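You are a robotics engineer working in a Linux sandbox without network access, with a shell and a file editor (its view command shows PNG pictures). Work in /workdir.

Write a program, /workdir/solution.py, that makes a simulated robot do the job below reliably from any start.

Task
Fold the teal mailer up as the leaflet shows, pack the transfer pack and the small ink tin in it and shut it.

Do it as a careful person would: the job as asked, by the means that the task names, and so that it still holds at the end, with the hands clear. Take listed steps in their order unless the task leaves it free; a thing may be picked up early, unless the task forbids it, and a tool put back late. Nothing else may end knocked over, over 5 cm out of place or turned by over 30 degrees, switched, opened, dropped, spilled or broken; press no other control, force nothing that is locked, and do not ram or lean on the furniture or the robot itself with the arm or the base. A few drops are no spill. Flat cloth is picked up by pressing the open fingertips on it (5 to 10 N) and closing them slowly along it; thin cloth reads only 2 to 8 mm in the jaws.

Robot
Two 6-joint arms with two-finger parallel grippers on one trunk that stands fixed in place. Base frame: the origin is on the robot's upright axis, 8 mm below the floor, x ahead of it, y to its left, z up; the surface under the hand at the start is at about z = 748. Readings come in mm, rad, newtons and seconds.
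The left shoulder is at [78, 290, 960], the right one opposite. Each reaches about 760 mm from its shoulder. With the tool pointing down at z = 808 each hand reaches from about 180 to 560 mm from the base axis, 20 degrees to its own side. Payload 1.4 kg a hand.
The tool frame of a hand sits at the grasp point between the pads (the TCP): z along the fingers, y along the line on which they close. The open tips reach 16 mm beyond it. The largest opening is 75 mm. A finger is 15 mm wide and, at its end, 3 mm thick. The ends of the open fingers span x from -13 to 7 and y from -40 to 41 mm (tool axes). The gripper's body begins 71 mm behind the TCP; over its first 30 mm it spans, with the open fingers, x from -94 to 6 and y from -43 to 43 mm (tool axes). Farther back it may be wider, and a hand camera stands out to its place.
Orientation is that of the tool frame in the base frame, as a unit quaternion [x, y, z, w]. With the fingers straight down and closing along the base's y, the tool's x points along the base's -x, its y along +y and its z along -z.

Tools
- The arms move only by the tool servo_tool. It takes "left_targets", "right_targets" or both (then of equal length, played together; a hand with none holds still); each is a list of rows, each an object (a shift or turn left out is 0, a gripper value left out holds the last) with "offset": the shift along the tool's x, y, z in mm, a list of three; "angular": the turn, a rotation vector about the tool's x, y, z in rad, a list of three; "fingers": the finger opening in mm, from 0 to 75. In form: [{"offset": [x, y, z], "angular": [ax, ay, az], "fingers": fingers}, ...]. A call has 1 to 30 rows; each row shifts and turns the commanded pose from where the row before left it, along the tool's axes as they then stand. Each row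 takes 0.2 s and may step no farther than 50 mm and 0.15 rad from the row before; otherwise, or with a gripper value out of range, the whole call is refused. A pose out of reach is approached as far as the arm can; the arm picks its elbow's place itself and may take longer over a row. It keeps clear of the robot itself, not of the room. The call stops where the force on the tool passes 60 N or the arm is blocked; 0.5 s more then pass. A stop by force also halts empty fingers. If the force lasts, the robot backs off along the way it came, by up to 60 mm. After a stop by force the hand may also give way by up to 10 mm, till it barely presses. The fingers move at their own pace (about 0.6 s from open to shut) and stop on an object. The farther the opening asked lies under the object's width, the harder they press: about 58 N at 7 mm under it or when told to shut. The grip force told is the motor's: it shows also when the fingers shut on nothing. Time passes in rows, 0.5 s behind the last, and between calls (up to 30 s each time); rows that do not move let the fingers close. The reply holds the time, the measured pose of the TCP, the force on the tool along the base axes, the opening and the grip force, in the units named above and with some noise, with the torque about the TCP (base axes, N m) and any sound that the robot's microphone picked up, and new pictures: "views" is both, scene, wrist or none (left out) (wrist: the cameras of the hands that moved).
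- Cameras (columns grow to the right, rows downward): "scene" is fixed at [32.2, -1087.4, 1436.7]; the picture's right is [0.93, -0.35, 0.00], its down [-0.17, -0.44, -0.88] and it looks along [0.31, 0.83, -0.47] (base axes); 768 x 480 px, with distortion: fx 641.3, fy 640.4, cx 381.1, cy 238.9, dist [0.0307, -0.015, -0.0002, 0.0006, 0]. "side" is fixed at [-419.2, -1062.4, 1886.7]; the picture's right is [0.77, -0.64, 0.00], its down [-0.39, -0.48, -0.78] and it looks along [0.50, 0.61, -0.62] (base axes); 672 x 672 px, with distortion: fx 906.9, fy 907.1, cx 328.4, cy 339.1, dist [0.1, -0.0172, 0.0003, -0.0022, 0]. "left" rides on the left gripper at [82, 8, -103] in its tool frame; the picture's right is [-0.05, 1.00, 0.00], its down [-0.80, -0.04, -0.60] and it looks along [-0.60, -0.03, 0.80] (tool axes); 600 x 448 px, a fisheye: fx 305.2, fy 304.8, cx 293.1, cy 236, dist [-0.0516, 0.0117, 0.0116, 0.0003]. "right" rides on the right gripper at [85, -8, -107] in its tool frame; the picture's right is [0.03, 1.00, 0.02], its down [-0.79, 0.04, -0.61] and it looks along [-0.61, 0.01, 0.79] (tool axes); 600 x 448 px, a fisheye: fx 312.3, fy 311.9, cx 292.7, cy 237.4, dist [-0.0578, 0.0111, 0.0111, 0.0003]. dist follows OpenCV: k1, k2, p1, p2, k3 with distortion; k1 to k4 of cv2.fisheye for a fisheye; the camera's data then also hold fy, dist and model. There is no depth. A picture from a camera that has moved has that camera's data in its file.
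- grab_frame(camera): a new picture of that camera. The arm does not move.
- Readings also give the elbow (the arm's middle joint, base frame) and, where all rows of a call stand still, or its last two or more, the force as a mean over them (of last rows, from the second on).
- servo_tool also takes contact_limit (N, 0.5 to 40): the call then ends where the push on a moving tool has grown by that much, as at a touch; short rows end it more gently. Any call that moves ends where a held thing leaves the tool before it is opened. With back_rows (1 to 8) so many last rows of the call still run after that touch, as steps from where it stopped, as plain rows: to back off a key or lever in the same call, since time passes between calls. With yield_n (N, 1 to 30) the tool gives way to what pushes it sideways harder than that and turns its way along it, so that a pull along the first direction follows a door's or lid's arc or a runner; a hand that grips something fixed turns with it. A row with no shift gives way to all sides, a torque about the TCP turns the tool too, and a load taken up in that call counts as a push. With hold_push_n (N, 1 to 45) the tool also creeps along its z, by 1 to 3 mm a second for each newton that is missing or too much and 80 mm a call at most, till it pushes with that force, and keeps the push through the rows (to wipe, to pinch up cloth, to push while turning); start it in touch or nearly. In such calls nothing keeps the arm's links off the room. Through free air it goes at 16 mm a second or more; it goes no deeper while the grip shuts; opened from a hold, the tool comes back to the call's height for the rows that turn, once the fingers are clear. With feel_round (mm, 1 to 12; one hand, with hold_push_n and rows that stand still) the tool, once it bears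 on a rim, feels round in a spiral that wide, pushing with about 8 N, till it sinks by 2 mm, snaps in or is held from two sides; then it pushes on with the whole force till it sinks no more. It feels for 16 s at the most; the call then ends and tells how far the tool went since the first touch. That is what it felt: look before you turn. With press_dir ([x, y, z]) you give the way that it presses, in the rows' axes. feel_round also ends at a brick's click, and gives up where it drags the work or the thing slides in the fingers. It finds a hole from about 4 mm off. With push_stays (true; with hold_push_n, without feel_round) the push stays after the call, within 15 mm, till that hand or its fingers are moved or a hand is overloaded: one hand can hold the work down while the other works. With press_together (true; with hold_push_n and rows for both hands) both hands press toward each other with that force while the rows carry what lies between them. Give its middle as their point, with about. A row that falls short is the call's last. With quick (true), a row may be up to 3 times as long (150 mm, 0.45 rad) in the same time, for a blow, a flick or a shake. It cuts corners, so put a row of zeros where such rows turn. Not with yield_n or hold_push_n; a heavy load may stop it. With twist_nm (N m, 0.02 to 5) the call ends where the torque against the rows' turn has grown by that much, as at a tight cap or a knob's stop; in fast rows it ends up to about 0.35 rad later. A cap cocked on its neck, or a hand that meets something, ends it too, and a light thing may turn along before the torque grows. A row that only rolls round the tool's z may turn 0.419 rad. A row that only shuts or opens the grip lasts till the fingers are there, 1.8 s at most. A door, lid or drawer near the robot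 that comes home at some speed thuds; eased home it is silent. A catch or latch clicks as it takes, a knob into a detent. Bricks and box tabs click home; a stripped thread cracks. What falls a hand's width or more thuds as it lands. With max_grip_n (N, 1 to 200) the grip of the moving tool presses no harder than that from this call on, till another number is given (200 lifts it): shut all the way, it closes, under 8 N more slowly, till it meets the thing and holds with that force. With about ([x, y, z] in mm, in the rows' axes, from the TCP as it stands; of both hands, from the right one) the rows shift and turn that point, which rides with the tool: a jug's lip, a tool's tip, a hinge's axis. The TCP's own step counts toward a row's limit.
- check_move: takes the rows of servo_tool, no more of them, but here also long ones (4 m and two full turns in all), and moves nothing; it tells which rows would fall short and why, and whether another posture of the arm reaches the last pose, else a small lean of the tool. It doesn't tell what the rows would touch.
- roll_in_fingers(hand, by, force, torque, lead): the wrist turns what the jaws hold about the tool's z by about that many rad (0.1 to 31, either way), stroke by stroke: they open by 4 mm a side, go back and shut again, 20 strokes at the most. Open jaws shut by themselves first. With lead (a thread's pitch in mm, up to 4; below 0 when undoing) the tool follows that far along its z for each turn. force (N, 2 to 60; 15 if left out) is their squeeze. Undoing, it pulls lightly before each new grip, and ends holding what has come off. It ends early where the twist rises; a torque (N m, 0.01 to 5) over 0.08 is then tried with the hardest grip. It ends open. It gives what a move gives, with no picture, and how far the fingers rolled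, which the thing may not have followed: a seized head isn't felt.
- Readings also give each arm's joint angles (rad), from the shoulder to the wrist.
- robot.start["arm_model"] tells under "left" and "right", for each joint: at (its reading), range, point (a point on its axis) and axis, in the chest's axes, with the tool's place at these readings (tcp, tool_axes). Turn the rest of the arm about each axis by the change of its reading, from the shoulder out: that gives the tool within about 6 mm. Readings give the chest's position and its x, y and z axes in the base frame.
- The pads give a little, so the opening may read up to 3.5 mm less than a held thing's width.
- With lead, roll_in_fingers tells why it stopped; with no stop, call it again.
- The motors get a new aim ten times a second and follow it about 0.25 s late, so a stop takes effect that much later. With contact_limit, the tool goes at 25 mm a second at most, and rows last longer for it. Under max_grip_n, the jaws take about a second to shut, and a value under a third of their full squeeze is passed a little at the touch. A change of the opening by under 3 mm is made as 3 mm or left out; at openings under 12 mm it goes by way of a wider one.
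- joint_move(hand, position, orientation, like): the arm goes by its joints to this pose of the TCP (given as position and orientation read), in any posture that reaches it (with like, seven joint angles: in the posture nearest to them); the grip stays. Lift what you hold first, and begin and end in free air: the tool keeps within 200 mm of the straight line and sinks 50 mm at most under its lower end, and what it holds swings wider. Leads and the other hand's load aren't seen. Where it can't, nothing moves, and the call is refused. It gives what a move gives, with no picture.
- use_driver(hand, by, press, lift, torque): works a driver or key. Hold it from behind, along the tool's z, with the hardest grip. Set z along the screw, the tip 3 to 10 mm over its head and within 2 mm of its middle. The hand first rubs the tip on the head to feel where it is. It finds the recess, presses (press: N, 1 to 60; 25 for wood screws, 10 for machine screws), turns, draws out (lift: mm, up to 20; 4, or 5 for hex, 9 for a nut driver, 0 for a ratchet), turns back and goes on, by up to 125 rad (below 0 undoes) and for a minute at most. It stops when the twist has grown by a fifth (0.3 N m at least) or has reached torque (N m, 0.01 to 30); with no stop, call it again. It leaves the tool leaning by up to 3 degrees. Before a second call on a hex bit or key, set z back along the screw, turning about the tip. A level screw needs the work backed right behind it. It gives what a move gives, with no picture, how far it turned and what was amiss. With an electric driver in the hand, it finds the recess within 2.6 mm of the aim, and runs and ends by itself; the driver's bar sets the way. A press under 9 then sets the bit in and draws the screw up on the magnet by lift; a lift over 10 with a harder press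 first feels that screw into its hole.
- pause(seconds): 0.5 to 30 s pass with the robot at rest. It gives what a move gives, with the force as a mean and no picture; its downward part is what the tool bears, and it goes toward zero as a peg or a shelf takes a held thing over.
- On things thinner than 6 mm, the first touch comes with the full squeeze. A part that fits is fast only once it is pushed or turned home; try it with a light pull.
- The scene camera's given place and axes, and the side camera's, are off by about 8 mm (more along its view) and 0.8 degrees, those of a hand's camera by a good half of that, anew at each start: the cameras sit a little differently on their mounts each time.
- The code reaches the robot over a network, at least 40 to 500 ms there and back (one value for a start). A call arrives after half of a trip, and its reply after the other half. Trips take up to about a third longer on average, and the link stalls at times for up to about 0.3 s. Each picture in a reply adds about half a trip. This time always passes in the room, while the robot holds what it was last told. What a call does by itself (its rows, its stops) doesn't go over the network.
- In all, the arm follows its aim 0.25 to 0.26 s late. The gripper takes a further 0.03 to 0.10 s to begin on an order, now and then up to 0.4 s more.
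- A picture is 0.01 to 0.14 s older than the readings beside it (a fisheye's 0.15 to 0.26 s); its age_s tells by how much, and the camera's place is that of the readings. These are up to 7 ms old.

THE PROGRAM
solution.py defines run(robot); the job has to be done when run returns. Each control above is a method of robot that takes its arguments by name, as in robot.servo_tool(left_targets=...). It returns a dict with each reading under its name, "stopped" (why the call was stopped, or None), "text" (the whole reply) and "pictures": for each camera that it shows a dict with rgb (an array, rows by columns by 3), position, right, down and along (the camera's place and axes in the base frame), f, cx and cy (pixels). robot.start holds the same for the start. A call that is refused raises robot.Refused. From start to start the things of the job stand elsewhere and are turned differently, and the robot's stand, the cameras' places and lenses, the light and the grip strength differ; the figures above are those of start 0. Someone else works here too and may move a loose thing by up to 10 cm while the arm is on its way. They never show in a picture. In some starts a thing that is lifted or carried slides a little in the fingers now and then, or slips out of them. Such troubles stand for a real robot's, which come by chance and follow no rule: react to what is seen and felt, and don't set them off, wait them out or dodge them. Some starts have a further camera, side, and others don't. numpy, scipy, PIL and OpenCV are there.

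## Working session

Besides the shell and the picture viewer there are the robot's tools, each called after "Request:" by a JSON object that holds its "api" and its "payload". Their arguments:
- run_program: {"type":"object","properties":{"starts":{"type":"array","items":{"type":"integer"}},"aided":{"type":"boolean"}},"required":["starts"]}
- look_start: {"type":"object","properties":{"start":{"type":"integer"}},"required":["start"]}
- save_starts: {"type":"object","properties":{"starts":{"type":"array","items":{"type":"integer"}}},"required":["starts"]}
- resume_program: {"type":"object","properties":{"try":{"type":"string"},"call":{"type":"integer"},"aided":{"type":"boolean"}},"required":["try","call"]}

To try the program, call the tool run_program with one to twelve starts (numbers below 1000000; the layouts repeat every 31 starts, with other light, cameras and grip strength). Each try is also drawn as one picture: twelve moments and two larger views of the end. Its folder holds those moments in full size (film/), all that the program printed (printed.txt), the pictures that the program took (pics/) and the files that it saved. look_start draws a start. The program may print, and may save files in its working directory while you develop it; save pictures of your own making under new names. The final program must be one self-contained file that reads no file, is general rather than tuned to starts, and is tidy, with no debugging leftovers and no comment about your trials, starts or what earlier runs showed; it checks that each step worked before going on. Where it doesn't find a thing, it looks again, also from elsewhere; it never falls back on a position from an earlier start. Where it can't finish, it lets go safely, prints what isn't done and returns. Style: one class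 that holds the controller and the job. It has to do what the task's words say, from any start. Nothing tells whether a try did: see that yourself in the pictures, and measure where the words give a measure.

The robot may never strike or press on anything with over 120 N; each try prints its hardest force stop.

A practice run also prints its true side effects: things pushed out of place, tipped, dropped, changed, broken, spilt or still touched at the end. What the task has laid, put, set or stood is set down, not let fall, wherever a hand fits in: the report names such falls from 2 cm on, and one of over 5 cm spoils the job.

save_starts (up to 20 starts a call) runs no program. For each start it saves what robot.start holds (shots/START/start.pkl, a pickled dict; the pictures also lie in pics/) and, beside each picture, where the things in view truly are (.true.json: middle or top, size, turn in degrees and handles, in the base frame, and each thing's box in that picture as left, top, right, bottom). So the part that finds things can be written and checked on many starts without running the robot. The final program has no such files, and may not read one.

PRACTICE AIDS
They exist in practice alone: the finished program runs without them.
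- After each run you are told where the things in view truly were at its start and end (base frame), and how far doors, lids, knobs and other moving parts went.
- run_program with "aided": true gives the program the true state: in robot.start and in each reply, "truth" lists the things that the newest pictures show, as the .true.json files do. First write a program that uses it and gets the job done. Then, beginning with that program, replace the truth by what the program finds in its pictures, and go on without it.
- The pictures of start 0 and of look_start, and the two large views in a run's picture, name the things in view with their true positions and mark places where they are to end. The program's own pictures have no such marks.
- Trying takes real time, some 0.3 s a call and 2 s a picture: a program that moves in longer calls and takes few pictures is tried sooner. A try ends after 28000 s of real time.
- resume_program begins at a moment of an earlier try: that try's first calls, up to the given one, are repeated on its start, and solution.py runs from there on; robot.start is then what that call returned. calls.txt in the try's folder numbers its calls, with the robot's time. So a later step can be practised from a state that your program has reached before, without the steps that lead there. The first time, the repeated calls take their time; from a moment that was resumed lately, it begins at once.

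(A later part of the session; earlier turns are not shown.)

```bash
cd /workdir && cat src/p6_folding.py
```

```text
    # ---------------------------------------------------------- bending card

    def hold(self, hand, spot, tool):
        """Presses the mailer on the table at a spot, and has the other hand's camera measure it there."""
        down, before = self.stance(hand, (*spot, 3), tool, push=-UP), self.floor
        self.go(hand, raised(down, 75), raised(down, 12))
        self.go(hand, pushing(down, 0), pushing(down, 20), step=12)
        self.look(OTHER[hand])
        if apart(before, self.floor) > 18:
            raise RuntimeError("the mailer has moved")

    def pinch(self, hand, stance, approach=60, grip=200):
        """Brings the open fingers to a stance along their length, and shuts them on the card between them."""
        shut = stance._replace(opening=0)
        self.go(hand, drawn_back(stance, approach), slack=30)
        self.go(hand, stance, stance._replace(opening=12), *[shut] * (3 if grip == 200 else 6), max_grip_n=grip)
        if not 1 < self.width(hand) < 15:
            raise RuntimeError("the fingers didn't catch the card")

    def let_go(self):
        for hand in HANDS:
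            if self.goal[hand].opening == 0 and self.width(hand) > 1:
                self.withdraw(hand)
            elif self.goal[hand].push.any():
                self.go(hand, pushing(self.goal[hand], 0), raised(self.goal[hand], 75), slack=60)

    def shortfall(self, hand):
        """The force that it takes to keep the fingertips as far from their goal as they are."""
        tip, points, axes = forward(self.chain[hand], self.aimed[hand])
        lever = np.cross(axes, tip[:3, 3] - points)
        return np.linalg.solve(lever.T @ (lever / STIFFNESS[:, None]), (self.goal[hand].pose - self.tip(hand))[:3, 3])

    def braced(self, hand, stances, step=14):
        """Moves a hand while the other, if it is pressing the mailer down, pushes back against it."""
        held = self.goal[OTHER[hand]]
        counter = [held._replace(push=np.r_[-0.7 * s.push[:2], held.push[2]]) for s in stances]
        self.move({hand: stances, **({OTHER[hand]: counter} if held.push[2] < 0 else {})}, step)

    def bend(self, hand, stance_at, stages, force=2.5, most=20.0):
        """Pushes a panel along a path, stage by stage, learning from the hand's lag how hard to push.

        The path's stances carry the direction of the push.
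        """
        for a, b in zip(stages, stages[1:]):
            self.braced(hand, [pushing(stance_at(angle), force) for angle in ((a + b) / 2, b)])
            force = np.clip(force + self.shortfall(hand) @ stance_at(b).push + 0.7, 1, most)

    def unbend(self, hand, stance_at, start, end):
        """Goes back along the path with the panel as it springs back."""
        force = np.linalg.norm(self.goal[hand].push)
        self.braced(hand, [pushing(stance_at(start + share * (end - start)), force * max(0, 0.8 - share))
                           for share in np.linspace(0.2, 1, 5)], 20)

    def pry(self, hand, edge_at, top, lean=8, grab=6):
        """Lifts a flat panel by one fingertip against its edge, far enough for its crease to keep a set."""
        def at(angle, out=0, rise=0, inward=0, down=0):
            point = edge_at(angle) + (out, 0, rise - 1.2)
            return self.stance(hand, point, rot([0, 6 * DEG, 0]) @ aim(-90, lean, -90), 60, -1, (-inward * grab / 6, 0, -down))

        self.travel(hand, at(0, 4, 30))
        self.go(hand, at(0, 4, 3), at(0, 4, down=2), step=10)
        self.go(hand, *[at(0, inward=f, down=2) for f in (2, 4, 6)], at(0, inward=6, down=1),
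                *[at(s * top, inward=f, down=d) for s, f, d in ((0.16, 6, 0), (0.33, 6, -1), (0.6, 5, 0), (1, 4, 2))],
                at(top, inward=3, down=2), at(0.6 * top), at(0.45 * top, 12), step=14)

    def turn_over(self, hand, on_flap, start, top, lean, grab=6, lifted=75, low=17):
        """Lifts a flap at the blank's side and pushes it inward. on_flap(back from its edge, z, angle) is a point on it."""
        def at(angle, out=0):
            over, past = np.interp(angle, (70, 95), (0, 1)), max(angle - 90, 0) * DEG
            point = (1 - over) * (on_flap(0, -2, angle) + (out, 0, -14)) + over * on_flap(14, -4, angle)
            tool = rot([0, np.interp(angle, (90, 150), (10, 22)) * DEG, 0]) @ aim(-90, lean, -90)
            return self.stance(hand, point, tool, np.interp(angle, (70, 130), (70, 25)), -1, (-np.cos(past), 0, -np.sin(past)))

        if start < low + 4:
            self.pry(hand, lambda angle: on_flap(0, 0, angle), lifted, lean, grab)
        else:
            low = min(start - 8, 60)
            self.travel(hand, raised(at(low, 12), 50))
        self.go(hand, pushing(at(low + 3, 12), 0), pushing(at(low), 0))
        self.bend(hand, at, [a for a in (low, 50, 85, 120, 150, 177) if a < top] + [top], force=1.5)
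        self.unbend(hand, at, top, top / 3)
        self.go(hand, raised(at(top / 3), 50))

    def crease(self, hand, flap):
        """Folds a wing or a back ear of the flat blank right over, so that it springs back to upright."""
        panel = f"right {flap}"
        edge, y, lean, spot, tool = {"wing": (146.5, 192, 30, (55, 160), aim(-60, 34, -35)),
                                     "back ear": (157, 88, 14, (40, 66), aim(-80, 24, -25))}[flap]
        self.hold(OTHER[hand], spot, tool)
        self.turn_over(hand, lambda back, z, angle: placed(panel, (edge - back, y, z), {panel: angle}),
                       self.angles[f"{hand} {flap}"], 178, lean)
        self.angles[f"{hand} {flap}"] = 90.0

    def lift_front(self, hand):
        """Raises the front wall a little by its ear."""
        ear = "right front ear"

        def at(angle, opening=0, out=0, bent=48):
            tool = rot([-angle * DEG, 0, 0]) @ rot([0, 42 * DEG, 0]) @ aim(-90, 12, -90)
            return self.stance(hand, placed(ear, (135 + out, -97, 0), {"front": angle, ear: bent}), tool, opening)

        self.hold(OTHER[hand], (20, -10), aim(-90, 25, 0))
        if self.angles[f"{hand} front ear"] < 24:
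            self.pry(hand, lambda angle: placed(ear, (157, -90, 0), {ear: angle}), 75)
        self.go(hand, at(0, 40, 35, 40), at(0, 40, 0, 40), at(0, 8), at(0), at(0), at(0))
        if self.width(hand) < 1:
            raise RuntimeError("the front wall's ear wasn't caught")
        self.go(hand, *[at(angle) for angle in (18, 36, 53, 53, 53, 40, 25)], at(25, 20), at(25, 20, 50))
        self.angles.update({"front": 25.0, f"{hand} front ear": 32.0})

    def push_front(self, hand, top):
        """Pushes the front wall inward to an angle."""
        def at(angle, out=0):
            over, past = np.interp(angle, (70, 95), (0, 1)), max(angle - 90, 0) * DEG
            point = ((1 - over) * (placed("front", (22, -124.4, -2), {"front": angle}) - (0, out, 14))
                     + over * placed("front", (22, -111, -4), {"front": angle}))
            tool = rot([np.interp(angle, (90, 150), (10, 22)) * DEG, 0, 0]) @ aim(0, 42, 0)
            return self.stance(hand, point, tool, np.interp(angle, (70, 130), (70, 25)), 1, (0, np.cos(past), -np.sin(past)))

        start = min(self.angles["front"] - 2, 66)
        self.go(hand, raised(at(start, 12), 70), pushing(at(start, 12), 0))
        self.bend(hand, at, [start - 7] + [a for a in (45, 65, 85, 105, 125, 145, 162, 177) if start < a < top] + [top])
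        self.unbend(hand, at, top, 0.4 * top)
        self.go(hand, raised(at(0.4 * top, 5), 70))
        self.angles["front"] = 0.5 * top

    def flatten_ear(self, hand):
        """Straightens the ear by which the front wall was lifted; bent, it would prop the wall up."""
        def at(wall, ear, off=0):
            point = placed("right front ear", (146, -85, 4 + off), {"front": wall, "right front ear": ear})
            return self.stance(hand, point, aim(-90, 5, 0))

        self.go(hand, raised(at(50, 30, 20), 50), at(50, 30, 20))
        self.go(hand, at(48, 15), at(45, 0), at(42, -12), at(50, 30, 20), step=10)
        self.go(hand, raised(at(50, 30, 20), 50))
        self.angles.update({"front": 38.0, f"{hand} front ear": 11.0})

    def raise_front(self, hand):
        """Folds the front wall right over, so that it springs back to upright. That bends its ears outward."""
        parts = ["front", f"{hand} front ear"]
        self.hold(OTHER[hand], (35, 25), aim(-70, 36, -5))
        if self.angles[f"{hand} front ear"] > 20:
            self.push_front(hand, 95)
            self.look(hand, at=parts)
            self.flatten_ear(hand)
            self.look(hand, at=parts)
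        self.push_front(hand, 178)
        self.angles.update({f"{side} front ear": -36.0 for side in HANDS})

    def turn_ear(self, hand):
        """Turns a front ear inward on the standing wall, pinched from above. The wrist needs two goes for all the way."""
        def at(angle, opening=0):
            point = placed("right front ear", (141, -95, 0), {"front": wall, "right front ear": angle})
            return self.stance(hand, point, rot([(90 - wall) * DEG, 0, 0]) @ aim(angle - 180 * (end > 90)), opening)

        self.hold(OTHER[hand], (52, 25), aim(-80, 34, -5))
        wall, ear = self.angles["front"], self.angles[f"{hand} front ear"]
        start, end = (max(ear, -45), 43) if ear < -6 else (max(ear, 18), 162)
        rest = 0.56 * end - 6
        self.pinch(hand, at(start, 46))
        self.go(hand, *[at(angle) for angle in np.linspace(start, end, 8)], at(end), at(end))
        self.go(hand, *[at(angle) for angle in np.linspace(end, rest, 5)], at(rest, 20), raised(at(rest, 20), 60))
        self.angles[f"{hand} front ear"] = rest

    def back_ear(self, hand, angle, lean, opening=0, out=0, press=0):
        """The stance that pinches an upright back ear, with the back wall at an angle."""
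        tool = aim(-90, lean, -90)
        point = placed("right back ear", (134, 90, 0), {"back": angle, "right back ear": 90}) - out * tool[:, 2]
        return self.stance(hand, point, tool, opening, push=-press * UP)

    def lay_lid_back(self, hand, end):
        """Bends the lid back on the held back wall, which takes the wings out of the hands' way."""
        def at(angle, force=0):
            tilt = (self.angles["back"] + angle) * DEG
            point = placed("lid", (15, 205, 3), {"back": self.angles["back"], "lid": angle})
            return self.stance(hand, point, aim(-85, 38, -70), push=(0, force * np.sin(tilt), -force * np.cos(tilt)))

        start, clear = self.angles["lid"], self.stance(hand, (50, 30, 135), aim(-85, 38, -70))
        if start > end / 2 + 5:
            self.go(hand, clear, at(start + 12))
            self.go(hand, at(start - 23, 2.5), at(end, 3.5), at(end, 3.5), at(end / 2), step=14)
            self.angles["lid"] = end / 2
            self.go(hand, clear)

    def raise_back(self, hand):
        """Raises the back wall by its ears, hand over hand. The given hand is left holding it upright."""
        first, start = OTHER[hand], self.angles["back"] - self.angles["floor"]
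        half = max(start, 44)
        if start < half:
            self.move({first: [self.back_ear(first, start, 3, 50, 70)], hand: [self.back_ear(hand, half, 25, 0, 90)]})
            self.pinch(first, self.back_ear(first, start, 3, 50))
            self.go(first, *[self.back_ear(first, a, 3 + a - start, press=2) for a in np.linspace(start, half, 4)])
            self.angles.update(floor=0.0, back=half)
            self.lay_lid_back(hand, -56)
        self.pinch(hand, self.back_ear(hand, half, half - 41, 50), 70)
        if start < half:
            lean = 3 + half - start
            self.go(first, *[self.back_ear(first, half, lean, opening) for opening in (0, 40)], self.back_ear(first, half, min(lean, 35), 40, 100))
        self.go(hand, *[self.back_ear(hand, a, a - 41, press=a / 8 - 2) for a in np.linspace(half, 91, 5)])
        self.angles.update(floor=0.0, back=88.0)
        self.lay_lid_back(first, -75)

    def lift_side(self, hand):
        def on_flap(back, z, angle):
            return placed("right inner", (234 - back, 8, z), {"right outer": angle / 2, "right top": angle / 4, "right inner": angle / 4})

        creases = FOLD_CHOICES[f"{hand} wall"][0]
        self.turn_over(hand, on_flap, np.dot([self.angles[name] for name in creases], (1.33, 0.7, 0.6)), 140, 25, 4.5, 85, 12)
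        self.angles.update(zip(creases, (44.0, 14.0, 0.0)))

    def roll_side(self, hand):
        """Rolls a side wall over the ears with the open fingers astride it, squeezes it and draws its tabs down."""
        def at(x, z, lean, opening, inward=0, down=0):
            tool = rot([0, lean * DEG, 0]) @ aim(-90, np.interp(z, (12, 45), (25, 38)) if x < 120 else 38, -90)
            return self.stance(hand, (x, min(3, (38 - z) / 1.5), z), tool, opening, -1, (-inward, 0, -down))

        self.go(hand, raised(at(270, 22, 40, 50), 78), at(270, 22, 40, 50))
        self.braced(hand, [at(215, 28, 40, 50), at(170, 50, 40, 50, 1.5), at(130, 52, 40, 56, 3, 1), at(106, 50, 40, 62, 5, 3)])
        self.braced(hand, [at(106, 44, 20, 64, 4, 5), at(106, 32, 0, 60, 3, 5), at(108, 14, -4, 50, 2, 4)], 8)
        self.braced(hand, [at(108, 13, -4, 30, 1, 1), at(105, 13, -4, 12, 0, 2)] + [at(101, 13, -4, 0, 0, 3)] * 4, 8)
        self.go(hand, at(100, 12, 0, 0, 0, 3), at(100, 12, 0, 0, 0, 22))
        self.go(hand, *[at(100, 12, 0, 0, 0, down) for down in (22, 22, 19, 22, 19, 22)], max_grip_n=10)
        self.withdraw(hand)
        self.angles.update(zip(FOLD_CHOICES[f"{hand} wall"][0], (90.0, 75.0, 104.0)))
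        self.angles.update({"front": 90.0, f"{hand} front ear": 90.0, f"{hand} back ear": 90.0})

    def press_side(self, hand, force):
        """Presses a rolled side wall home from above."""
        top = self.stance(hand, (100, -8, WALL + 3), aim(0), 44, push=-UP)
        self.go(hand, raised(top, 35), raised(top, 8))
        self.go(hand, pushing(top, 0), pushing(top, force), pushing(top, force), pushing(top, 0), raised(top, 35), step=12)
        self.angles.update(zip(FOLD_CHOICES[f"{hand} wall"][0], (90.0, 88.0, 92.0)))

    def on_wall(self, hand, opening=0, tilt=0, press=0):
        """The stance that pinches a rolled side wall. Tilted inward, it keeps the box's far side down."""
        return self.stance(hand, (100, -5, 30), rot([0, -tilt * DEG, 0]) @ aim(-90, 20, -90), opening, push=-press * UP)

    def rolled(self, hand):
        outer, top, inner = (self.angles[name] for name in FOLD_CHOICES[f"{hand} wall"][0])
        return outer > 82 and top + inner > 168

    def fold_side(self, hand):
        """Rolls a side wall over the ears till its tabs click, while the other hand holds the box."""
        holder, forces = OTHER[hand], [20, 30]
        if f"{holder} wall" in self.done:
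            self.pinch(holder, self.on_wall(holder, 44), grip=25)
            self.go(holder, self.on_wall(holder, 0, 3, 12))
        else:
            self.raise_back(holder)
        self.clicks = 0
        for _ in range(8):
            self.look(hand, at=[f"{hand} wall"])
            if self.rolled(hand) and (self.clicks >= 2 or not forces):
                return self.done.add(f"{hand} wall")
            if self.rolled(hand):
                self.press_side(hand, forces.pop(0))
            elif self.angles[f"{hand} outer"] < 32:
                self.lift_side(hand)
            else:
                self.roll_side(hand)
        raise RuntimeError(f"the {hand} wall didn't lock")

    def withdraw(self, hand, opening=30, by=90):
        """Opens the fingers and draws them back along their length."""
        eased = pushing(self.goal[hand], 0)
        self.go(hand, eased)
        self.go(hand, eased._replace(opening=opening), Stance(eased.pose @ shift(-0.15 * by, 0, -by), opening, eased.push), max_grip_n=200)

    # ---------------------------------------------------------- shutting

    def on_wing(self, hand, lid, lean, opening=0, out=0, press=0):
        tool = aim(-90, lean, -90)
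        point = placed("right wing", (126, 200, 0), {"back": 90, "lid": lid, "right wing": 90}) - out * tool[:, 2]
        return self.stance(hand, point, tool, opening, push=-press * UP)

    def on_tuck(self, hand, lid, tuck, opening=0, out=0):
        point = placed("tuck", (25, 262 + out, 0), {"back": 90, "lid": lid, "tuck": tuck})
        return self.stance(hand, point, rot([(lid + tuck) * DEG, 0, 0]) @ aim(0, 22, 0), opening)

    def astride(self, hand, lid, tuck, opening, force=0, slant=0):
        """Open fingers over the tuck flap's crease. The near tip pushes on the flap, square or at a slant."""
        point = placed("tuck", (20, 287, -2), {"back": 90, "lid": lid, "tuck": tuck})
        tool = rot([max(0, lid - 29) * DEG, 0, 0]) @ aim(0, 36, 0)
        return self.stance(hand, point - 4 * tool[:, 2], tool, opening, 1, rot([(lid + tuck - slant) * DEG, 0, 0]) @ (0, -force, 0))

    def steady(self, hand):
        """Holds the box down by the top of a side wall, leaning out of the lid's way."""
        top = self.stance(hand, (101, -25, WALL + 4), rot([0, 30 * DEG, 0]) @ aim(-90, 15, -90), push=-UP)
        self.go(hand, moved(raised(top, 60), 35 * SIDE[hand] * self.floor[:3, 0]), raised(top, 10))
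        self.go(hand, pushing(top, 0), pushing(top, 16), step=12)

    def crease_tuck(self, hand):
        """Bends the tuck flap, pinched by one hand, after the other has brought the lid up by its wing."""
        def wing(lid, *more, **named):
            return self.on_wing(helper, lid, 15 + lid - min(start, -30), *more, **named)

        helper, start, tuck = OTHER[hand], self.angles["lid"], self.angles["tuck"]
        self.pinch(helper, wing(start, 50))
        self.go(helper, *[wing(lid, press=4) for lid in np.linspace(start, 28, 6)], wing(16, press=2))
        self.angles.update(back=90, lid=14)
        self.go(hand, self.stance(hand, (150, 20, 250), aim(0, 32, 0), 50), slack=60)
        self.pinch(hand, self.on_tuck(hand, 14, tuck, 50))
        self.withdraw(helper, 20, 50)
        self.steady(helper)
        self.go(hand, *[self.on_tuck(hand, *angles) for angles in ((12, 20), (6, 45), (0, 70), (-20, 100), (-50, 135), (-50, 135),
                                                                   (-25, 100), (0, 78), (14, 70), (3, 67))], slack=25)
        self.angles.update(lid=3, tuck=66)
        free = self.on_tuck(hand, 3, 67, 30, 55)
        self.go(hand, self.on_tuck(hand, 3, 67, 30), free, raised(free, 45), slack=25)

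    def tuck_in(self, hand):
        """Folds the tuck flap right under between the open fingers, and swings it down behind the front wall."""
        def at(*more):
            return self.astride(hand, *more)

        self.go(hand, drawn_back(at(self.angles["lid"], self.angles["tuck"], 72), 45), slack=60)
        self.measure([hand], ["lid"])
        lid, tuck = self.angles["lid"], self.angles["tuck"]
        lids = np.minimum(lid + np.array([12, 22, 26, 28]), max(lid, 50))
        self.go(hand, drawn_back(at(lid, tuck, 72), 12), at(lid, tuck, 72), at(lids[0], tuck + 6, 72, 0.8), at(lids[1], tuck + 20, 72, 2),
                at(lids[2], 105, 64, 3.2), at(lids[3], 120, 47, 3.5, 25), at(lids[3], 120, 47, 3, 45), step=10)
        if self.reply[f"{hand}_grasp_force"] < 0.6:
            raise RuntimeError("the tuck flap isn't between the fingers")
        self.bend(hand, lambda angle: at(angle, 120, 47, 1, 80), np.linspace(lids[3], 71, 5), most=7)

    def press_lid(self, hand):
        """Presses the lid down with the far fingertip, while the near one lets the tuck flap go."""
        def at(lid, lean, opening, down=0):
            tool = rot([lean * DEG, 0, 0]) @ aim(0, 30, 0)
            return self.stance(hand, placed("lid", (20, 205, -2), {"back": 90, "lid": lid}) - 3 * tool[:, 2], tool, opening, -1, -down * UP)

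        self.go(hand, at(72, 35, 64, 3), at(74, 15, 64, 3), at(80, 5, 64, 3), *[at(90, 5, 64, down) for down in (4, 8, 12, 12, 0)], step=10)
        self.angles.update(lid=90, tuck=90)
        self.go(hand, raised(at(90, 5, 64), 50), raised(at(90, 5, 75), 170), step=25)
```

```bash
cd /workdir && cat src/p7_job.py src/p5_placing.py
```

```text
    def shut(self, hand):
        if self.angles["tuck"] < 45:
            self.crease_tuck(hand)
        else:
            self.steady(OTHER[hand])
            self.go(hand, self.stance(hand, (130, -20, 235), aim(0, 32, 0), 60), slack=60)
        if self.angles["lid"] < 68:
            self.tuck_in(hand)
        self.press_lid(hand)

    # ---------------------------------------------------------- the whole job

    def handle(self):
        """A hand and its stance for pinching something that stands upright on the mailer, if anything does."""
        for hand in HANDS:
            if f"{hand} wall" in self.done:
                return hand, self.on_wall(hand, 44)
        if self.angles["front"] > UPRIGHT:
            hand = HANDS[int(self.floor[1, 3] < 0)]
            tool = rot([(90 - self.angles["front"]) * DEG, 0, 0]) @ aim(0, 15, 0)
            return hand, self.stance(hand, placed("front", (40, -98, 0), self.angles), tool, 44)
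        for hand in HANDS:
            angle = self.angles[f"{hand} wing"]
            if angle > UPRIGHT:
                tool = rot([0, (90 - angle) * DEG, 0]) @ aim(-90, 35, -90)
                return hand, self.stance(hand, placed("right wing", (120, 185, 0), {"right wing": angle}), tool, 44)

    def bring_back(self):
        """Drags the mailer back to its work place; while it is flat, slides it there."""
        if not self.handle():
            self.find_blank()
            return self.place_blank()
        hand, stance = self.handle()
        self.park(OTHER[hand])
        self.pinch(hand, stance, grip=25)
        self.target[2, 3] = self.floor[2, 3]
        there = Stance(self.target @ inv(self.floor) @ stance.pose, 0, stance.push)
        self.go(hand, raised(self.goal[hand], 4), raised(there, 4), there, step=14, slack=30)
        self.floor = self.target.copy()

    def filled(self):
        """How much of the box's floor, in square mm, the last pictures show covered by something that isn't teal."""
        points = apply(self.floor, np.mgrid[-84:85:4, -48:49:4, 14:15].reshape(3, -1).T)
        poses, votes = panel_poses(self.floor, self.angles), 0
        for view in self.views:
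            shown = card_depth(poses, view["pose"][:3, 3], points) > 1
            votes = votes + shown * sample(view["evidence"], project(view, points))
        return 16 * np.sum(votes < -0.5)

    def pack(self, name, x, aside):
        before = self.filled()
        for _ in range(TRIES):
            self.attempt((), self.put_in, name, x, aside)
            if self.filled() > before + 700:
                return self.done.add(name)

    def open_steps(self):
        """What is still to do, in order: for each step its name, the parts that it moves, its method and arguments."""
        angles = self.angles
        unrolled = [hand for hand in ("right", "left") if f"{hand} wall" not in self.done]
        clear = distance_from(draw_blank([self.floor, self.target])) - 50
        for name in self.in_way(clear + 25) if unrolled else ():
            yield f"move the {name} out of the way", (), self.set_aside, name, clear
        if angles["lid"] < 68 and apart(self.floor, self.target) > (25 if self.handle() else 45):
            yield "bring the mailer within reach", (), self.bring_back
        for hand in HANDS:
            if angles["back"] < 15 and angles[f"{hand} wing"] < UPRIGHT:
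                yield f"crease the lid's {hand} wing", [f"{hand} wing"], self.crease, hand, "wing"
        if len(unrolled) == 2 and angles["front"] < UPRIGHT:
            parts = ["front", "right front ear", "left front ear"]
            yield "raise the front wall", parts, self.lift_front if angles["front"] < 15 else self.raise_front, "right"
        for hand in unrolled[::-1]:
            if angles[f"{hand} front ear"] < UPRIGHT and angles[f"{hand} outer"] < 15:
                yield f"turn the {hand} front ear in", [f"{hand} front ear"], self.turn_ear, hand
        for hand in HANDS:
            if angles["back"] < 15 and angles[f"{hand} back ear"] < UPRIGHT:
                yield f"turn the {hand} back ear in", [f"{hand} back ear"], self.crease, hand, "back ear"
        for hand in unrolled:
            yield f"roll the {hand} wall over the ears", ["back", f"{hand} wall"], self.fold_side, hand
        for name, x, aside in ((PACK, -30, 0), (TIN, 52, 6)):
            if name not in self.done:
                yield f"put the {name} in", (), self.pack, name, x, aside
        if angles["lid"] < 86:
            yield "shut the lid", ["lid"], self.shut, "left"

    def find_mailer(self):
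        """Looks for the mailer from high up, whatever has become of it, and then from near by."""
        for turn in (40, 58, 10, -30):
            with suppress(*self.failures):
                self.look_out(turn)
                self.measure(HANDS, FOLD_CHOICES)
                return self.look(at=FOLD_CHOICES)
        raise RuntimeError("the mailer was lost from sight")

    def attempt(self, parts, step, *arguments):
        """Takes a step, and then looks at what has come of it."""
        try:
            step(*arguments)
            self.look(at=parts)
        except self.failures as trouble:
            self.recover(trouble)
            self.find_mailer()
        self.spot(self.views)
        self.done -= {f"{hand} wall" for hand in HANDS if self.angles[f"{hand} outer"] < UPRIGHT}

    def work(self):
        taken = []
        while step := next(self.open_steps(), None):
            if taken[-TRIES:] == [step[0]] * TRIES or len(taken) > 50:
                raise RuntimeError(f"it didn't work to {step[0]}")
            taken.append(step[0])
            self.attempt(*step[1:])

    def run(self):
        try:
            self.survey()
            self.place_blank()
            self.attempt((), self.calibrate)
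            self.work()
            print("The mailer is folded, packed and shut.")
        except self.failures as trouble:
            left = ["the whole job"] if self.target is None else [step[0] for step in self.open_steps()]
            print(f"Giving up: {trouble}. Not done: {'; '.join(left)}.")
        self.release()


def run(robot):
    MailerJob(robot).run()

    # ---------------------------------------------------------- the pack and the tin

    def table(self):
        return self.floor[2, 3] - HALF_CARD

    def reaches(self, hand, *stances):
        farther = shift(*(-5 * heading(self.homeward(hand, stances[0].pose[:3, 3])[0])))
        return all(self.solve(hand, farther @ stance.pose, self.easy_posture(hand, stance))[1] < 1 for stance in stances)

    def spot(self, views):
        """Notes where the pack and the tin lie, by the pictures that agree and see them from nearest."""
        seen = {}
        for view in views:
            for name, things in things_in(view, self.table()).items():
                seen.setdefault(name, []).extend((t, np.linalg.norm(t.centre - view["pose"][:3, 3]) ** -3) for t in things
                                                 if min(self.homeward(hand, t.centre)[1] for hand in HANDS) < 700)
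        for name, things in seen.items():
            if things:
                self.things[name] = max(things, key=lambda a: a[1] + sum(w for t, w in things if np.linalg.norm(t.centre - a[0].centre) < 30))[0]

    def grasp(self, hand, name, upright):
        """Open fingers on the table, astride a thing, as upright as the arm's reach allows."""
        thing = self.things[name]
        home = self.homeward(hand, thing.centre)[0]
        best = home + 0.2 * wrap(yaw_of(self.goal[hand].pose) - home)
        sides = sorted((thing.yaw, thing.yaw + 180), key=lambda side: abs(wrap(side - best))) if name == PACK else [home]
        leans = [(lean, tilt) for lean in (0, 9, 18, 26, 34, -10, -20) for tilt in (0, 3, -3, 7, -7, 11, -11)
                 if not upright or (0 <= lean <= 18 and abs(tilt) <= 3)]
        for lean, tilt in sorted(leans, key=lambda x: abs(x[0] - 4) + 4 * abs(x[1])):
            for side in sides:
                stance = Stance(pose(aim(side) @ rot([tilt * DEG, -lean * DEG, 0]), thing.centre), 75, -UP)
                stance = stance._replace(pose=shift(z=40 * abs(tilt) * DEG) @ stance.pose)
                if self.reaches(hand, stance, raised(stance, 60)):
                    return stance
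        raise RuntimeError(f"the {name} is out of reach")

    def pick(self, name, upright=False):
        """Takes a thing off the table. Returns the hand, and its pose in the thing's frame."""
        for _ in range(5):
            hand, expected = self.nearer_hand(name), self.things[name]
            stance = self.grasp(hand, name, upright)
            self.travel(hand, raised(stance, 60))
            self.settle()
            del self.things[name]
            self.spot([self.view(hand)])
            if name in self.things and np.linalg.norm(self.things[name].centre - expected.centre) < 20:
                break
        else:
            raise RuntimeError(f"the {name} wasn't found under the hand")
        stance, thing = self.grasp(hand, name, upright), self.things.pop(name)
        self.go(hand, raised(stance, 30))
        self.go(hand, pushing(stance, 0), pushing(stance, 2.5), pushing(stance, 2.5), step=10)
        height = (self.tip(hand) - stance.pose)[2, 3]
        if height > 11:
            raise RuntimeError(f"a finger came down on the {name}")
        stance = raised(stance, height + 3)
        self.go(hand, stance, stance)
        self.shut_on(hand, THING_GRIP)
        side = yaw_of(stance.pose)
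        held = inv(flat_pose(*thing.centre, side)) @ self.tip(hand)
        held[1, 3], held[2, 3] = 0, held[2, 3] - height
        self.go(hand, raised(self.goal[hand], 22), step=15, sliding=0)
        self.check_held(hand, name)
        return hand, held, thing

    def shut_on(self, hand, force):
        self.reply = self.robot.servo_tool(**{f"{hand}_targets": [{"fingers": 0}] + [{}] * 3}, max_grip_n=force)
        self.goal[hand] = self.goal[hand]._replace(opening=0)

    def check_held(self, hand, name):
        if not 40 < self.width(hand) < 68:
            raise RuntimeError(f"the {name} isn't in the fingers")

    def set_down(self, hand, *stances):
        """Lowers what a hand holds till it bears on what is under it, and lets go."""
        last = stances[-1]._replace(push=-2 * UP)
        self.go(hand, *stances, last, last, step=12, sliding=0)
        free = Stance(pose(last.pose[:3, :3], (*last.pose[:2, 3], self.tip(hand)[2, 3] + 1)), self.width(hand) + 9, np.zeros(3))
        self.goal[hand] = last._replace(opening=self.width(hand))
        self.go(hand, free, free, free, raised(free, 25), raised(free, 85), step=20, max_grip_n=200)

    def in_way(self, clear):
        return [name for name, thing in self.things.items() if look_up(clear, [thing.centre])[0] < thing.length / 2]

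    def set_aside(self, name, clear):
        """Moves a thing to the nearest spot of the table that a chart gives as clear."""
        hand, thing, grid = self.nearer_hand(name), self.things[name], table_grid(self.table(), CELL)
        reach = np.linalg.norm((grid - self.chain[hand]["point"][0])[..., :2], axis=2)
        spare = np.min([clear - 12, self.ground - 15, self.room - 20], 0) - thing.length / 2
        cost = np.linalg.norm(grid - thing.centre, axis=2) + 4 * np.maximum(np.abs(reach - 340) - 100, 0) - 20 * np.minimum(spare, 0)
        spot = grid.reshape(-1, 3)[(cost + 1e4 * (grid[..., 0] < 250)).argmin()]
        hand, held, thing = self.pick(name)
        side = self.homeward(hand, spot)[0]
        down = Stance(flat_pose(*spot, side) @ held, 0, np.zeros(3))
        self.go(hand, raised(down, 20), step=22, slack=40, sliding=0)
        self.set_down(hand, down)
        self.things[name] = thing._replace(centre=spot, yaw=side)

    def nearer_hand(self, name):
        if name not in self.things:
            self.search(name)
        return min(HANDS, key=lambda hand: self.homeward(hand, self.things[name].centre)[1])

    def put_in(self, name, x, aside):
        """Sets a thing down in the open box at a place along its width, coming down a little aside of that."""
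        def at(x, y, z):
            frame = self.floor @ flat_pose(x, y, z + HALF_CARD, 90 - 90 * SIDE[hand])
            return Stance(frame @ held, 0, np.zeros(3))

        if self.homeward(self.nearer_hand(name), self.things[name].centre)[1] > 490:
            self.set_aside(name, distance_from(draw_blank([self.floor])))
        self.park(OTHER[self.nearer_hand(name)])
        hand, held, _ = self.pick(name, upright=True)
        self.go(hand, at(215 * SIDE[hand], -25, 28), at(185 * SIDE[hand], -25, 78), at(x + aside, -15, 78), step=25, slack=60, sliding=0)
        self.check_held(hand, name)
        self.set_down(hand, at(x + aside, 1, 70), at(x + aside, 1, 8), at(x, 1, 4), at(x, 1, 0))

    # ---------------------------------------------------------- placing the mailer

    def work_place(self):
        """The place nearest to the handiest one where the blank has room and its floor lies on the table."""
        def cost(place):
            crowded = max(0, 10 - look_up(self.room, apply(place, RIM)).min())
            over = max(0, 12 - look_up(self.ground, apply(place, np.c_[PANELS["floor"][3], np.zeros(4)])).min())
            return np.linalg.norm(place[:2, 3] - (WORK_X, 0)) + 3 * abs(yaw_of(place) + 90) + 3 * crowded + 1.5 * over

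        return min((flat_pose(WORK_X + x, y, self.floor[2, 3], yaw) for x in range(-18, 25, 6) for y in range(-30, 31, 15)
                    for yaw in (-96, -93, -90, -87, -84)), key=cost)

    def slide(self, nooks, places):
        """Slides the blank through some places with both hands' fingertips on the table, in two of its nooks."""
        def at(hand, place, out=0, push=(0, 0, 0)):
            nook = nooks[HANDS.index(hand)]
            point = apply(place, nook[:3] + out * heading(nook[3]) - HALF_CARD * UP)
            home, reach = self.homeward(hand, point)
            return Stance(pose(aim(home, np.interp(reach, (380, 465, 490, 570), (-10, 0, 8, 30)), home), point), 0, np.array(push))

        def along(hand):
            tips = np.array([[at(h, place).pose[:3, 3] for place in places] for h in (hand, OTHER[hand])])
            pushes = 2.4 * unit(np.gradient(tips[0], axis=0)) + 0.8 * unit(tips[1] - tips[0]) - 2 * UP
            return [at(hand, place, 0, push) for place, push in zip(places, pushes)]

        self.move({hand: [raised(at(hand, places[0], 16), 65)] for hand in HANDS})
        self.settle()
        for hand in HANDS:
            self.sight(hand)
        if apart(self.floor, places[0]) > 25:
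            return
        first, last = self.floor, places[-1]
        inward = {hand: -2 * UP - 3 * first[:3, :3] @ heading(nook[3]) for hand, nook in zip(HANDS, nooks)}
        self.move({hand: [raised(at(hand, first, 16), 15)] for hand in HANDS})
        self.move({hand: [at(hand, first, 12), at(hand, first, 12, -2 * UP), at(hand, first, 0, inward[hand]), *along(hand),
                          along(hand)[-1], at(hand, last), raised(at(hand, last, 5), 25)] for hand in HANDS}, 14)
        self.floor = last

    def place_blank(self):
        """Turns the blank's front to the robot, with the pack and the tin out of its way."""
        target = self.target
        for _ in range(12):
            there = np.linalg.norm((self.floor - target)[:2, 3]) < 14 and abs(wrap(yaw_of(self.floor) - yaw_of(target))) < 4
            shoulders = [self.chain[hand]["point"][0] for hand in HANDS]
            strokes = [] if there else plan_strokes(self.floor, target, shoulders, self.ground, self.room)
            swept = draw_blank([self.floor] + [place for _, places in strokes for place in places])
            clear = np.minimum(distance_from(swept) - 25, distance_from(draw_blank([target])) - 50)
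            in_way = self.in_way(clear)
            if not in_way and not strokes:
                break
            try:
                if in_way:
                    self.set_aside(in_way[0], clear)
                else:
                    self.slide(*strokes[0])
            except self.failures as trouble:
                self.recover(trouble)
            self.find_blank()
        if apart(self.floor, target) > 45:
            raise RuntimeError("the blank couldn't be brought within reach of both hands")
```

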